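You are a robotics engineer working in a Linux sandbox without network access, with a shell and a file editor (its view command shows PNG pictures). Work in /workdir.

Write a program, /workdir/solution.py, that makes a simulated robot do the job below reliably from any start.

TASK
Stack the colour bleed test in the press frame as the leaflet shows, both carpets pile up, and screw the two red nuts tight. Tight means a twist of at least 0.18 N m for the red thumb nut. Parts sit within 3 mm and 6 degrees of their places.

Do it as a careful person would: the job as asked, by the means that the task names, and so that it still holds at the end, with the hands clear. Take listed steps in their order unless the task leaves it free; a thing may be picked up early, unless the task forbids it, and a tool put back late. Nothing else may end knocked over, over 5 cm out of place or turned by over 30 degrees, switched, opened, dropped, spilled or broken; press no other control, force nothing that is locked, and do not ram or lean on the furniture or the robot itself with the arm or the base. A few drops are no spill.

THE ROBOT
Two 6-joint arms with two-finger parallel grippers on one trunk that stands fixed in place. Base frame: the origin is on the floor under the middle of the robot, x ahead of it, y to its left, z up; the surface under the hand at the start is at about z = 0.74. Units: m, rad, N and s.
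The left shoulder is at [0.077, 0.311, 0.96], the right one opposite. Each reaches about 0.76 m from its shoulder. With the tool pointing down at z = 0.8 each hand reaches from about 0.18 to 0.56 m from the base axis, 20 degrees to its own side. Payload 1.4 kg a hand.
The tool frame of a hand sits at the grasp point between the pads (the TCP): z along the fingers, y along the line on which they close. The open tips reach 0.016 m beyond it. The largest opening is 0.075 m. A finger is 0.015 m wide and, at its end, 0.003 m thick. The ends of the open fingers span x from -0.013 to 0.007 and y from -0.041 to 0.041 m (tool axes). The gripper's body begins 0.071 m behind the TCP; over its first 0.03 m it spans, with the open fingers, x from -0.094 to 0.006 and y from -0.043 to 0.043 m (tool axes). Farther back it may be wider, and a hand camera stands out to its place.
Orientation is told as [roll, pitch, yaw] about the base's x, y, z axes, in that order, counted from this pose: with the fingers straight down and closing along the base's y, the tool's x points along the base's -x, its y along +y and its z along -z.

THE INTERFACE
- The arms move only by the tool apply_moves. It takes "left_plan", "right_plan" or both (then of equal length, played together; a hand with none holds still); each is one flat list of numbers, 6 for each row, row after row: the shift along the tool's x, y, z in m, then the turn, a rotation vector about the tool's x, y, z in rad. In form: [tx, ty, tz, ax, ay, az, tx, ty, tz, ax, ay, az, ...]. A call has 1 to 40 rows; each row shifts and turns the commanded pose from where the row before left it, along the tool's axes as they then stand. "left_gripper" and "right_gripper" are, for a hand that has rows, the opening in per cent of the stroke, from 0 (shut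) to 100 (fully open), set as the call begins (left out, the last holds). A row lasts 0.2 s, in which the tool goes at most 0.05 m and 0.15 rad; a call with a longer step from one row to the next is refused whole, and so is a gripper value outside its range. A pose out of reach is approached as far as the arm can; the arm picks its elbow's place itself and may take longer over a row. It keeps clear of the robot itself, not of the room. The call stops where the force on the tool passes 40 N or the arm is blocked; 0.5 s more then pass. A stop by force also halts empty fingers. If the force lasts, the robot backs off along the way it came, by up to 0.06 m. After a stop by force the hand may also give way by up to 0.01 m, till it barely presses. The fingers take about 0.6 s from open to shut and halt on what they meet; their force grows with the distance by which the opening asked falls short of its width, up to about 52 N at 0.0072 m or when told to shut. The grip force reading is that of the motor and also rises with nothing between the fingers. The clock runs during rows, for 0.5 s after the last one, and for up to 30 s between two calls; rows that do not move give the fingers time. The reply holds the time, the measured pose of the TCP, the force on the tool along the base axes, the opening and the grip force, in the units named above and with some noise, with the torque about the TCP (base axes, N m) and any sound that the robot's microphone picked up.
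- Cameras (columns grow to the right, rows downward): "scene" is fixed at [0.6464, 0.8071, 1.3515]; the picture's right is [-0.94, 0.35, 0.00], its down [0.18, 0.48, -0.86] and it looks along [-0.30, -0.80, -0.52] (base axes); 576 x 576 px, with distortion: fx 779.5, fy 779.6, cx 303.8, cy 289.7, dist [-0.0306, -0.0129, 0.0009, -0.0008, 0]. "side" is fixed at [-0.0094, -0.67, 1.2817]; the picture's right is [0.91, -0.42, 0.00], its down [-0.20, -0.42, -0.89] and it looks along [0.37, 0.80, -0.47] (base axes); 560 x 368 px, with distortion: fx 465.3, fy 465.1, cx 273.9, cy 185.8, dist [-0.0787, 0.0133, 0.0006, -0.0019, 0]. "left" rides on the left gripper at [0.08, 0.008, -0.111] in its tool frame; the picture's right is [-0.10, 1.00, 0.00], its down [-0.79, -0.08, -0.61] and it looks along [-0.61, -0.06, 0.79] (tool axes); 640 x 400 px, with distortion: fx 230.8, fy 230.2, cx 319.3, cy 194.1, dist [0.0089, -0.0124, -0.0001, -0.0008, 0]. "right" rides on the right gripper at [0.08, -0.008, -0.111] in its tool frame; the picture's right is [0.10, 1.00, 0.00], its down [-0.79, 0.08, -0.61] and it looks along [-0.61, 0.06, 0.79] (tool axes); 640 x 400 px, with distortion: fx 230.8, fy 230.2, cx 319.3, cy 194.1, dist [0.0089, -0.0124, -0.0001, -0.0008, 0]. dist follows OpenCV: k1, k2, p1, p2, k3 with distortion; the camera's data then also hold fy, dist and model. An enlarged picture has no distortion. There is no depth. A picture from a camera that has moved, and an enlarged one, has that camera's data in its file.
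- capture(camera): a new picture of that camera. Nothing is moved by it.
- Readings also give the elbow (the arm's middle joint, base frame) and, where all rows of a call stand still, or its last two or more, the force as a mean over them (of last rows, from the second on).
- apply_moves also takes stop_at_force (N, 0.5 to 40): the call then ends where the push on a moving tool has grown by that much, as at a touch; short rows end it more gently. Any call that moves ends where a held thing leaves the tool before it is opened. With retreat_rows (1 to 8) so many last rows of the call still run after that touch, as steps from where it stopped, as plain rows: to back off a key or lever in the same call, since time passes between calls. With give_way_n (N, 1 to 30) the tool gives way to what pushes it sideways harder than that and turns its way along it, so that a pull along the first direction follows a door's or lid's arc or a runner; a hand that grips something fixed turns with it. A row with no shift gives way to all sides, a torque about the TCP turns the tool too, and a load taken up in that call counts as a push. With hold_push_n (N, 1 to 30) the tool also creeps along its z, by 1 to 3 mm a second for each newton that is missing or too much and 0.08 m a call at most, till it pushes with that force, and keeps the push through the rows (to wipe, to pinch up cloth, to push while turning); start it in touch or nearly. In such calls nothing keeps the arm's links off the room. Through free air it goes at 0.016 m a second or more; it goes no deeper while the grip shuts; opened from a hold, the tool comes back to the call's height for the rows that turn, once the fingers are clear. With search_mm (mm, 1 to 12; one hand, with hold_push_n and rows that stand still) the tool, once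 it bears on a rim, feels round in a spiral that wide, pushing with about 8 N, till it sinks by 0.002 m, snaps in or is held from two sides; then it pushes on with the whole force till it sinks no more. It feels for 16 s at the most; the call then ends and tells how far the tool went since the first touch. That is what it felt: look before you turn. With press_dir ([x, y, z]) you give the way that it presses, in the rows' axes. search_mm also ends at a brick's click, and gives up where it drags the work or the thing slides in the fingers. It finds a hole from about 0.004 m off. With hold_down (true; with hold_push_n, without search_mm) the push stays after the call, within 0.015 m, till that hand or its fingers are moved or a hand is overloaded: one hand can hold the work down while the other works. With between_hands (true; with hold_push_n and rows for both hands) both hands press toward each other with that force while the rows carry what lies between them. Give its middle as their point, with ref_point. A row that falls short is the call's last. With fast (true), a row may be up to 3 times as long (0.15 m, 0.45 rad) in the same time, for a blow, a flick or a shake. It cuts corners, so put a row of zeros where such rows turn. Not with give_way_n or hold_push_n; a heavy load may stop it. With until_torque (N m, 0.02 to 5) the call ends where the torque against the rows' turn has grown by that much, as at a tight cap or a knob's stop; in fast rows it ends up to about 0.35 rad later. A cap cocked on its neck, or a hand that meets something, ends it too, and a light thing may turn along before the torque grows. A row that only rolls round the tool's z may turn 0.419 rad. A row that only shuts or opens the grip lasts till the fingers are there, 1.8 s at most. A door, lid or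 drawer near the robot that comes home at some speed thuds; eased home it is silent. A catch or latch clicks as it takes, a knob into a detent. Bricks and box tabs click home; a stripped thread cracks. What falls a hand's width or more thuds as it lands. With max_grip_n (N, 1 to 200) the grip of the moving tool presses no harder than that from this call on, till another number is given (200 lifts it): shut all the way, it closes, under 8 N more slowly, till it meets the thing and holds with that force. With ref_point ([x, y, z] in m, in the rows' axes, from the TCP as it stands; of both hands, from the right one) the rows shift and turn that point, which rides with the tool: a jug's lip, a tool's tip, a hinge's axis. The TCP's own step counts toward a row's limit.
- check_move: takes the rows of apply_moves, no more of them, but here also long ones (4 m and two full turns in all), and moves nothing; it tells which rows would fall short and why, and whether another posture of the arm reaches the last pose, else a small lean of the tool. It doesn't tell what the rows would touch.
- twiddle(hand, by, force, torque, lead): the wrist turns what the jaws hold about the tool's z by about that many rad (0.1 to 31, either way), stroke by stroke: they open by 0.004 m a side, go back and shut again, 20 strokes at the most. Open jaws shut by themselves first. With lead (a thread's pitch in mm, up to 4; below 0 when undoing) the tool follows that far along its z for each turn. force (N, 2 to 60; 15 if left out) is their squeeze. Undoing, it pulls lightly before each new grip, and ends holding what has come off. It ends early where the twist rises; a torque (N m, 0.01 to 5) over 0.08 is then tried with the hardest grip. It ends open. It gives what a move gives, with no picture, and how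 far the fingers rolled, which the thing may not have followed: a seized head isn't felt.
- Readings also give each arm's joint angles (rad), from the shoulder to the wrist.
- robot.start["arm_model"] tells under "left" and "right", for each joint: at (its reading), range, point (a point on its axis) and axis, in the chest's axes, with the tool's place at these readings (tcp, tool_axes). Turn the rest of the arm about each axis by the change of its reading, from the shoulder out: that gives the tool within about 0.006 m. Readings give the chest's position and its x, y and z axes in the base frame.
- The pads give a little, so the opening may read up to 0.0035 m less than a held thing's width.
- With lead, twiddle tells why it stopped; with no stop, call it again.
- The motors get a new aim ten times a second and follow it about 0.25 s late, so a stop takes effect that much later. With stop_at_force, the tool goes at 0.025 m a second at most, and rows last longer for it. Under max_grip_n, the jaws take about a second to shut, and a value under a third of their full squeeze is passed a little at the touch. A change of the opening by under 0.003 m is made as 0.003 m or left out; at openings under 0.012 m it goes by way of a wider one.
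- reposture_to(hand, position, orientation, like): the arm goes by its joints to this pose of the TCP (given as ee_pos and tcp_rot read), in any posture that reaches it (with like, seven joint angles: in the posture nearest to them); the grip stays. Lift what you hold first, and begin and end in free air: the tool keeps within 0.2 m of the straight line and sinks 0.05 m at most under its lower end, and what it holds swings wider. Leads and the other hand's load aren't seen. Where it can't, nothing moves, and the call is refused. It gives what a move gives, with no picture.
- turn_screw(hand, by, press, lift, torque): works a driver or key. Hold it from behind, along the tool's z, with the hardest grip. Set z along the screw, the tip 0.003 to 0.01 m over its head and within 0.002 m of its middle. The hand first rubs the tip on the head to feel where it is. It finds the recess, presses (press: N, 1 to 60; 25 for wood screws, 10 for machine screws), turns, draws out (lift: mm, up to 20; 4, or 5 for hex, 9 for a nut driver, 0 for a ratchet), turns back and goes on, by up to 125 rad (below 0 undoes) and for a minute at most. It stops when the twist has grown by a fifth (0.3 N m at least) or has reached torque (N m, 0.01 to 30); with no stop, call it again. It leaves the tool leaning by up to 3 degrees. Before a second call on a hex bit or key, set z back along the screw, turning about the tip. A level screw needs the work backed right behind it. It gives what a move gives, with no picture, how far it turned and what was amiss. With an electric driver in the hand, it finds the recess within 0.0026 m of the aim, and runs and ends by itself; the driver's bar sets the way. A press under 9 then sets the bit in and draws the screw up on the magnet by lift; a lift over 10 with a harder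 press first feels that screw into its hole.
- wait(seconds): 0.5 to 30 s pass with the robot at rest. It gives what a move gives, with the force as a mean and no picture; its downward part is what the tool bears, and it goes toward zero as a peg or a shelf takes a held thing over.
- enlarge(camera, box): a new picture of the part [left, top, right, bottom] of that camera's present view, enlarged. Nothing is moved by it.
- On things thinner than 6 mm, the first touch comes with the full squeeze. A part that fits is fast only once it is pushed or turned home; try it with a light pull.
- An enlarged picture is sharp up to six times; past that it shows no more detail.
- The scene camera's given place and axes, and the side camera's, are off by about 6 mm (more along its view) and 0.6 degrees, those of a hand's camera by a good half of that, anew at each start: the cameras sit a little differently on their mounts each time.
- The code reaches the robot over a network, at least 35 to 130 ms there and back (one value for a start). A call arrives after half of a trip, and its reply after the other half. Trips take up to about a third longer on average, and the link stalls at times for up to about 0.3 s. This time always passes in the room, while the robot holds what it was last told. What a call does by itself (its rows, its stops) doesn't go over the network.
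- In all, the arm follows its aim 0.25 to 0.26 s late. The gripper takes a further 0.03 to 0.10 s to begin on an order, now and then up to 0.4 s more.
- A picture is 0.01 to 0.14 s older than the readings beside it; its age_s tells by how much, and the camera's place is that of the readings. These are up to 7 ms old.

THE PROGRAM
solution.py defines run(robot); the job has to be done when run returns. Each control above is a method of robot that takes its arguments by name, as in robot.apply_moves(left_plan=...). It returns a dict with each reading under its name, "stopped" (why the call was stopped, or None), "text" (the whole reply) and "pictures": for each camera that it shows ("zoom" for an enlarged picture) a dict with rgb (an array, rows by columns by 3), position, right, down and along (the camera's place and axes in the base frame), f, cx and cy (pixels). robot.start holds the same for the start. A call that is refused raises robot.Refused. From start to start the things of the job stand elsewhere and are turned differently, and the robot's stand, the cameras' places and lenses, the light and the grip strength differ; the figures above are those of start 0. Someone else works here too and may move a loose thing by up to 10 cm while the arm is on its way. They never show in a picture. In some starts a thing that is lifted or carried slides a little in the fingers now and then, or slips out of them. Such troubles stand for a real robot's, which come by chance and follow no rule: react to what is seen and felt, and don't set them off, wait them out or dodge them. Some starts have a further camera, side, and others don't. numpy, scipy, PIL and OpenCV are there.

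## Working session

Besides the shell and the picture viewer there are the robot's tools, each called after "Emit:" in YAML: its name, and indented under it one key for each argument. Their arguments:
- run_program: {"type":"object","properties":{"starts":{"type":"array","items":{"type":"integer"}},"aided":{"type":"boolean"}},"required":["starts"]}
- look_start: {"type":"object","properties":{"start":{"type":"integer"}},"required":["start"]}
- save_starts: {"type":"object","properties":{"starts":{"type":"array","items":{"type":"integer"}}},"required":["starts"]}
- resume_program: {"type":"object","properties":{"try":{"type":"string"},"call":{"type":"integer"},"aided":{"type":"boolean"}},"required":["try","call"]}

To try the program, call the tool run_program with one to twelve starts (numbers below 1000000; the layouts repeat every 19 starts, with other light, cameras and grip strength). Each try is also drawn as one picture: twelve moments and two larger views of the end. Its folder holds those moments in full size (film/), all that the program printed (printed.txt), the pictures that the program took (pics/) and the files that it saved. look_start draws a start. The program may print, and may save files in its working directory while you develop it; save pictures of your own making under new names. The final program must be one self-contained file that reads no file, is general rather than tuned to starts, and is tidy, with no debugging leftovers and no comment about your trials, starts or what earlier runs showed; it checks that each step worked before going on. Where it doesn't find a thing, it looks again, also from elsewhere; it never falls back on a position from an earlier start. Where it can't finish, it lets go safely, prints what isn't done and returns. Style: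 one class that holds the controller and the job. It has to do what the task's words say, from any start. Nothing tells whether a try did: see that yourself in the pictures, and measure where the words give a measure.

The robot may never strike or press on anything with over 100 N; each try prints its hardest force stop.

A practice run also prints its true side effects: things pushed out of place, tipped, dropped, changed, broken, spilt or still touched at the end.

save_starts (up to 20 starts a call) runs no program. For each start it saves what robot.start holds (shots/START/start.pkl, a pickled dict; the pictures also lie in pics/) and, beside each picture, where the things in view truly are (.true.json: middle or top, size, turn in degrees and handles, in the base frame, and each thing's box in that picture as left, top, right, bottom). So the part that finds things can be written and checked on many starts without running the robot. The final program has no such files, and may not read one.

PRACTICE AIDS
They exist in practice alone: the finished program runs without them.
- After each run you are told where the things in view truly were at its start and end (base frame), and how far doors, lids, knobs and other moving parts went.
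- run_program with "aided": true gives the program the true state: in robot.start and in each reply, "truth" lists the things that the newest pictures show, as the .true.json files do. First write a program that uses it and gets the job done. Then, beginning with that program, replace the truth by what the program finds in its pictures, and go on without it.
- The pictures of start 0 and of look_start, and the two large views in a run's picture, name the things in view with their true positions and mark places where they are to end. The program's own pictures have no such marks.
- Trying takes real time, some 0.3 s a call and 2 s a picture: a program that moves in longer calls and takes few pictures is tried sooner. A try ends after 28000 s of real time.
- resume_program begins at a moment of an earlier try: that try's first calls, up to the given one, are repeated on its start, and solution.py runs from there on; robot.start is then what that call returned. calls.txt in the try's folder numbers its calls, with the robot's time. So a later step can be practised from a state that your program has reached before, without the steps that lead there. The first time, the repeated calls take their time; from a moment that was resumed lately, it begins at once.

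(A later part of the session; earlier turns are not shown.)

```bash
cd /workdir; grep -vE "^    (fit|step|squeeze)|!!" runs/022_start0/out.txt | sed -e 's/\[0.385, 0.025, 0.783\], -90.0, 0/F/' -e 's/F \[[^]]*\] M/M/' -e 's/\[0.385, 0.097, /[A /' -e 's/\[0.385, -0.047, /[B /' | cut -c1-200 | paste - - | cut -c1-230
```

```text
   T [([0.385, 0.026, 0.806], 90.0, 0), ([A 0.812], -149.0, 0), ([B 0.812], -99.0, 0), (F)]	NUT True
   gripped 599 1197.3  M [-0.21, -0.19, -0.02] 0.0268 err [ 2.  -0.4  0.   0.9  0.4 -2.5]	   slow 600 1198.4  M [-0.2, -0.12, 0.02] 0.0268 err [ 2.  -0.9 -0.1  4.9  9.3  2.1]
   T [([0.385, 0.026, 0.806], 90.0, 0), ([A 0.812], -159.0, 0), ([B 0.812], -99.0, 0), (F)]	   slow 603 1200.7  M [-0.25, -0.12, 0.04] 0.0268 err [ 2.2 -1.  -0.1  4.8 13.3 -2.1]
   T [([0.385, 0.026, 0.806], 90.0, 0), ([A 0.812], -169.0, 0), ([B 0.812], -99.0, 0), (F)]	   slow 606 1203.0  M [0.03, -0.08, 0.05] 0.0268 err [ 2.4 -0.9 -0.4  4.7  6.4 -3. ]
   T [([0.385, 0.026, 0.806], 90.0, 0), ([A 0.812], -179.0, 0), ([B 0.812], -99.0, 0), (F)]	   slow 609 1205.3  M [0.31, 0.05, 0.01] 0.0268 err [ 2.5 -1.6 -0.   3.8  8.  -2.8]
   T [([0.385, 0.026, 0.806], 90.0, 0), ([A 0.812], 171.0, 0), ([B 0.812], -99.0, 0), (F)]	   slow 612 1207.6  M [-0.08, -0.04, 0.1] 0.0268 err [ 2.1 -1.6 -0.3  6.   6.2 -3.6]
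   T [([0.385, 0.026, 0.806], 90.0, 0), ([A 0.812], 161.0, 0), ([B 0.812], -99.0, 0), (F)]	   slow 615 1209.9  M [0.0, -0.06, 0.08] 0.0268 err [ 1.7 -1.7 -0.5  6.   7.9 -2.8]
   T [([0.385, 0.026, 0.806], 90.0, 0), ([A 0.812], 151.0, 0), ([B 0.812], -99.0, 0), (F)]	   slow 618 1212.2  M [0.11, -0.06, 0.07] 0.0268 err [ 1.4 -1.7 -0.5  6.   5.4  1.6]
   T [([0.385, 0.026, 0.806], 90.0, 0), ([A 0.812], 142.0, 0), ([B 0.812], -99.0, 0), (F)]	   slow 621 1214.5  M [0.03, 0.05, 0.09] 0.0268 err [ 0.7 -2.  -0.5  4.8  3.2 -2.8]
   T [([0.385, 0.026, 0.806], 90.0, 0), ([A 0.812], 132.0, 0), ([B 0.812], -99.0, 0), (F)]	   slow 624 1216.8  M [0.16, -0.38, 0.05] 0.0268 err [ 0.6 -1.9 -0.9  0.4  6.9 -2.9]
   T [([0.385, 0.026, 0.806], 90.0, 0), ([A 0.812], 122.0, 0), ([B 0.812], -99.0, 0), (F)]	   T [([0.385, 0.026, 0.806], 90.0, 0), ([A 0.812], 122.0, 0), ([B 0.812], -99.0, 0), (F)]
NUT False	   gripped 640 1240.9  M [0.2, 0.11, -0.01] 0.0256 err [ 2.   0.3  2.1 -0.2 -0.1 -3.1]
   slow 641 1242.0  M [0.02, 0.01, 0.07] 0.0252 err [2.4 1.2 1.5 0.3 7.5 9.2]	   T [([0.385, 0.026, 0.806], 90.0, 0), ([A 0.812], 122.0, 0), ([B 0.812], -107.0, 0), (F)]
   slow 645 1245.4  M [0.28, 0.16, 0.07] 0.0252 err [ 2.9  0.7  2.  -0.4  5.7  9.6]	   T [([0.385, 0.026, 0.806], 90.0, 0), ([A 0.812], 122.0, 0), ([B 0.812], -116.0, 0), (F)]
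   slow 648 1247.8  M [-0.02, -0.22, 0.09] 0.0252 err [ 3.5  1.4  1.3 -0.9  8.7 11.1]	   T [([0.385, 0.026, 0.806], 90.0, 0), ([A 0.812], 122.0, 0), ([B 0.812], -126.0, 0), (F)]
   slow 651 1250.2  M [0.36, 0.14, 0.04] 0.0252 err [ 3.   0.5  2.3 -3.6  2.9 12.4]	   T [([0.385, 0.026, 0.806], 90.0, 0), ([A 0.812], 122.0, 0), ([B 0.812], -136.0, 0), (F)]
   slow 654 1252.5  M [0.42, -0.17, 0.06] 0.0252 err [ 3.9  0.3  2.3 -3.4  5.6 13.2]	   T [([0.385, 0.026, 0.806], 90.0, 0), ([A 0.812], 122.0, 0), ([B 0.812], -145.0, 0), (F)]
   slow 657 1254.8  M [0.3, 0.04, 0.03] 0.0252 err [ 3.7 -0.7  2.4 -4.1  0.2 13.8]	   T [([0.385, 0.026, 0.806], 90.0, 0), ([A 0.812], 122.0, 0), ([B 0.812], -155.0, 0), (F)]
   slow 661 1258.2  M [0.0, -0.04, 0.13] 0.0252 err [ 3.  -0.5  2.1 -2.3 -0.3  9.8]	   T [([0.385, 0.026, 0.806], 90.0, 0), ([A 0.812], 122.0, 0), ([B 0.812], -165.0, 0), (F)]
   slow 664 1260.5  M [0.22, -0.23, 0.1] 0.0252 err [ 3.5 -0.5  1.7 -3.2 -0.1 17.8]	   T [([0.385, 0.026, 0.806], 90.0, 0), ([A 0.812], 122.0, 0), ([B 0.812], -175.0, 0), (F)]
   slow 667 1262.8  M [0.32, -0.16, 0.09] 0.0252 err [ 2.8 -1.   2.2 -4.1  3.5 17.9]	   T [([0.385, 0.026, 0.806], 90.0, 0), ([A 0.812], 122.0, 0), ([B 0.812], 175.0, 0), (F)]
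   T [([0.385, 0.026, 0.806], 90.0, 0), ([A 0.812], 122.0, 0), ([B 0.812], 175.0, 0), (F)]	NUT True
   gripped 684 1288.5  M [0.21, 0.18, -0.04] 0.0268 err [ 2.3 -0.3  0.3  0.8 -1.5 -4.3]	   slow 685 1289.5  M [-0.05, -0.1, 0.19] 0.0268 err [ 3.1 -0.4  0.8  3.1  6.8 11.2]
   T [([0.385, 0.026, 0.806], 90.0, 0), ([A 0.812], 113.0, 0), ([B 0.812], 175.0, 0), (F)]	   slow 688 1291.8  M [0.31, 0.13, 0.13] 0.0268 err [ 3.3 -0.4  0.8  0.7  4.4  6.8]
   T [([0.385, 0.026, 0.806], 90.0, 0), ([A 0.812], 103.0, 0), ([B 0.812], 175.0, 0), (F)]	   slow 691 1294.1  M [0.28, 0.03, 0.08] 0.0268 err [ 3.2 -0.9  0.7  1.6  8.8  3.4]
   T [([0.385, 0.026, 0.806], 90.0, 0), ([A 0.812], 93.0, 0), ([B 0.812], 175.0, 0), (F)]	   slow 694 1296.4  M [-0.25, 0.04, 0.06] 0.0268 err [ 3.  -1.1  0.4  4.1  3.4 10.7]
   T [([0.385, 0.026, 0.806], 90.0, 0), ([A 0.812], 83.0, 0), ([B 0.812], 175.0, 0), (F)]	   slow 697 1298.7  M [0.03, -0.06, 0.13] 0.0268 err [ 2.9 -1.4  0.2  3.   3.4 10.6]
   T [([0.385, 0.026, 0.806], 90.0, 0), ([A 0.812], 74.0, 0), ([B 0.812], 175.0, 0), (F)]	   slow 700 1301.0  M [0.23, -0.03, 0.22] 0.0268 err [ 2.8 -1.9  0.4  1.3  4.7 15.1]
   T [([0.385, 0.026, 0.806], 90.0, 0), ([A 0.812], 64.0, 0), ([B 0.812], 175.0, 0), (F)]	   slow 703 1303.3  M [0.27, -0.04, 0.32] 0.0268 err [ 2.5 -2.1  0.2 -3.1  4.1 14.5]
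   T [([0.385, 0.026, 0.806], 90.0, 0), ([A 0.812], 55.0, 0), ([B 0.812], 175.0, 0), (F)]	   slow 706 1305.6  M [0.13, -0.12, 0.21] 0.0268 err [ 1.8 -2.1 -0.  -2.8  3.2 18.4]
   T [([0.385, 0.026, 0.806], 90.0, 0), ([A 0.812], 47.0, 0), ([B 0.812], 175.0, 0), (F)]	   slow 709 1307.9  M [0.04, -0.07, 0.09] 0.0256 err [ 0.9 -1.2 -0.   2.7  3.7  0.2]
   T [([0.385, 0.026, 0.806], 90.0, 0), ([A 0.812], 47.0, 0), ([B 0.812], 175.0, 0), (F)]	   T [([0.385, 0.026, 0.806], 90.0, 0), ([A 0.811], 47.0, 0), ([B 0.812], 175.0, 0), (F)]
NUT False	   gripped 725 1332.3  M [0.23, 0.16, -0.03] 0.0252 err [ 2.  -0.5  0.7 -0.2 -1.8 -1.8]
   slow 726 1333.3  M [0.37, 0.09, 0.11] 0.0252 err [ 3.8  2.2  0.8  1.3  4.2 22. ]	   T [([0.385, 0.026, 0.806], 90.0, 0), ([A 0.812], 47.0, 0), ([B 0.812], 166.0, 0), (F)]
   slow 729 1335.8  M [0.12, -0.14, 0.2] 0.0252 err [ 3.9  1.8  0.4  3.2 10.4 23.7]	   T [([0.385, 0.026, 0.806], 90.0, 0), ([A 0.812], 47.0, 0), ([B 0.812], 156.0, 0), (F)]
   slow 732 1338.1  M [0.09, 0.06, 0.13] 0.0252 err [ 3.2  0.9  0.7  1.4  4.4 24.9]	   T [([0.385, 0.026, 0.806], 90.0, 0), ([A 0.812], 47.0, 0), ([B 0.812], 147.0, 0), (F)]
   slow 735 1340.4  M [-0.13, -0.18, 0.19] 0.0252 err [ 3.2  0.7  0.4  4.2  7.2 27.6]	   T [([0.385, 0.026, 0.806], 90.0, 0), ([A 0.812], 47.0, 0), ([B 0.812], 137.0, 0), (F)]
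   slow 738 1342.8  M [0.42, 0.0, 0.19] 0.0252 err [ 4.1  0.1  1.1  0.1  4.1 34.1]	   T [([0.385, 0.026, 0.806], 90.0, 0), ([A 0.812], 47.0, 0), ([B 0.812], 127.0, 0), (F)]
   slow 741 1345.1  M [0.38, 0.0, 0.15] 0.0252 err [ 3.1 -0.3  0.8  1.1  3.7 35.9]	   T [([0.385, 0.026, 0.806], 90.0, 0), ([A 0.812], 47.0, 0), ([B 0.812], 117.0, 0), (F)]
   slow 744 1347.5  M [0.01, -0.15, 0.23] 0.0252 err [ 3.4 -0.5  0.1 -2.6 -0.6 29.8]	   T [([0.385, 0.026, 0.806], 90.0, 0), ([A 0.812], 47.0, 0), ([B 0.812], 107.0, 0), (F)]
   slow 747 1349.8  M [-0.07, -0.34, 0.24] 0.0252 err [ 2.7 -0.2  0.1 -2.1  5.5 34.7]	   T [([0.385, 0.026, 0.806], 90.0, 0), ([A 0.812], 47.0, 0), ([B 0.811], 98.0, 0), (F)]
   slow 750 1352.2  M [-0.02, -0.18, 0.24] 0.0252 err [ 2.6 -1.2  0.6 -0.7  5.6 43.7]	   T [([0.385, 0.026, 0.806], 90.0, 0), ([A 0.812], 47.0, 0), ([B 0.811], 88.0, 0), (F)]
   T [([0.385, 0.026, 0.805], 90.0, 0), ([A 0.811], 47.0, 0), ([B 0.811], 88.0, 0), (F)]	NUT True
   gripped 767 1378.5  M [0.11, 0.12, -0.06] 0.0256 err [ 2.8  0.3  0.6 -0.5 -0.8 -4.9]	   slow 768 1379.5  M [-0.04, -0.07, 0.23] 0.0252 err [ 3.2  0.1  0.5  0.4  7.9 26.8]
   T [([0.385, 0.026, 0.806], 90.0, 0), ([A 0.812], 42.0, 0), ([B 0.811], 88.0, 0), (F)]	   slow 771 1381.8  M [-0.08, -0.06, 0.3] 0.0252 err [ 3.1 -0.7  0.9  0.8  5.6 36. ]
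   T [([0.385, 0.026, 0.806], 90.0, 0), ([A 0.811], 32.0, 0), ([B 0.811], 88.0, 0), (F)]	   slow 774 1384.1  M [0.19, 0.24, 0.26] 0.0252 err [ 2.6 -1.3  1.2  0.2  4.7 36. ]
   T [([0.385, 0.026, 0.806], 90.0, 0), ([A 0.811], 23.0, 0), ([B 0.811], 88.0, 0), (F)]	   slow 778 1387.6  M [0.24, -0.02, 0.53] 0.0252 err [ 3.1 -1.2  0.6 -1.4  6.  45.2]
   T [([0.385, 0.026, 0.805], 90.0, 0), ([A 0.811], 14.0, 0), ([B 0.811], 88.0, 0), (F)]	   T [([0.385, 0.026, 0.805], 90.0, 0), ([A 0.811], 14.0, 0), ([B 0.811], 88.0, 0), (F)]
NUT False	   gripped 794 1410.5  M [-0.16, -0.07, 0.06] 0.0252 err [ 1.  -0.  -2.2  0.2  3.1  1.4]
   slow 795 1411.6  M [0.07, -0.25, 0.48] 0.0252 err [ 1.8  1.4 -2.4  6.9 19.2 55.5]	   T [([0.385, 0.026, 0.805], 90.0, 0), ([A 0.811], 14.0, 0), ([B 0.811], 81.0, 0), (F)]
   slow 798 1413.9  M [0.4, 0.03, 0.38] 0.0252 err [ 1.5  0.5 -2.1  5.7 15.4 65.9]	   T [([0.385, 0.026, 0.805], 90.0, 0), ([A 0.811], 14.0, 0), ([B 0.811], 72.0, 0), (F)]
   slow 801 1416.2  M [0.31, 0.01, 0.56] 0.0252 err [ 1.5 -0.2 -2.   4.9 12.3 70.2]	   T [([0.385, 0.026, 0.805], 90.0, 0), ([A 0.811], 14.0, 0), ([B 0.811], 63.0, 0), (F)]
   T [([0.385, 0.026, 0.805], 90.0, 0), ([A 0.811], 14.0, 0), ([B 0.811], 63.0, 0), (F)]	UNDO
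   gripped 818 1471.0  M [-0.27, -0.01, -0.03] 0.0252 err [-1.   1.1 -2.9  7.5  9.9 -4.2]	   slow 819 1471.8  M [-0.16, -0.02, -0.46] 0.0252 err [ -0.3   1.2  -2.8   8.6  10.8 -66.1]
   T [([0.385, 0.026, 0.805], 90.0, 0), ([A 0.811], 14.0, 0), ([B 0.811], 64.0, 0), (F)]	   slow 822 1473.9  M [-0.24, -0.07, -0.48] 0.0252 err [ -1.    1.5  -3.1   8.5  18.3 -76.4]
   T [([0.385, 0.026, 0.805], 90.0, 0), ([A 0.811], 14.0, 0), ([B 0.811], 69.0, 0), (F)]	   slow 825 1476.0  M [-0.29, 0.17, -0.55] 0.0252 err [ -0.8   0.9  -2.5   7.4  16.  -71.8]
   T [([0.385, 0.026, 0.805], 90.0, 0), ([A 0.811], 14.0, 0), ([B 0.811], 74.0, 0), (F)]	   slow 828 1478.1  M [-0.37, 0.04, -0.49] 0.0256 err [ -1.6   1.   -2.9  11.1  16.6 -68.1]
   T [([0.385, 0.026, 0.805], 90.0, 0), ([A 0.811], 14.0, 0), ([B 0.811], 79.0, 0), (F)]	   slow 832 1481.3  M [-0.04, -0.1, -0.42] 0.0256 err [ -0.6   0.2  -2.5   7.3  10.4 -66.5]
   T [([0.385, 0.026, 0.805], 90.0, 0), ([A 0.811], 14.0, 0), ([B 0.811], 84.0, 0), (F)]	   T [([0.385, 0.026, 0.805], 90.0, 0), ([A 0.811], 14.0, 0), ([B 0.811], 84.0, 0), (F)]
real 440 cpu 51 sim 1486.9 calls 838	
```

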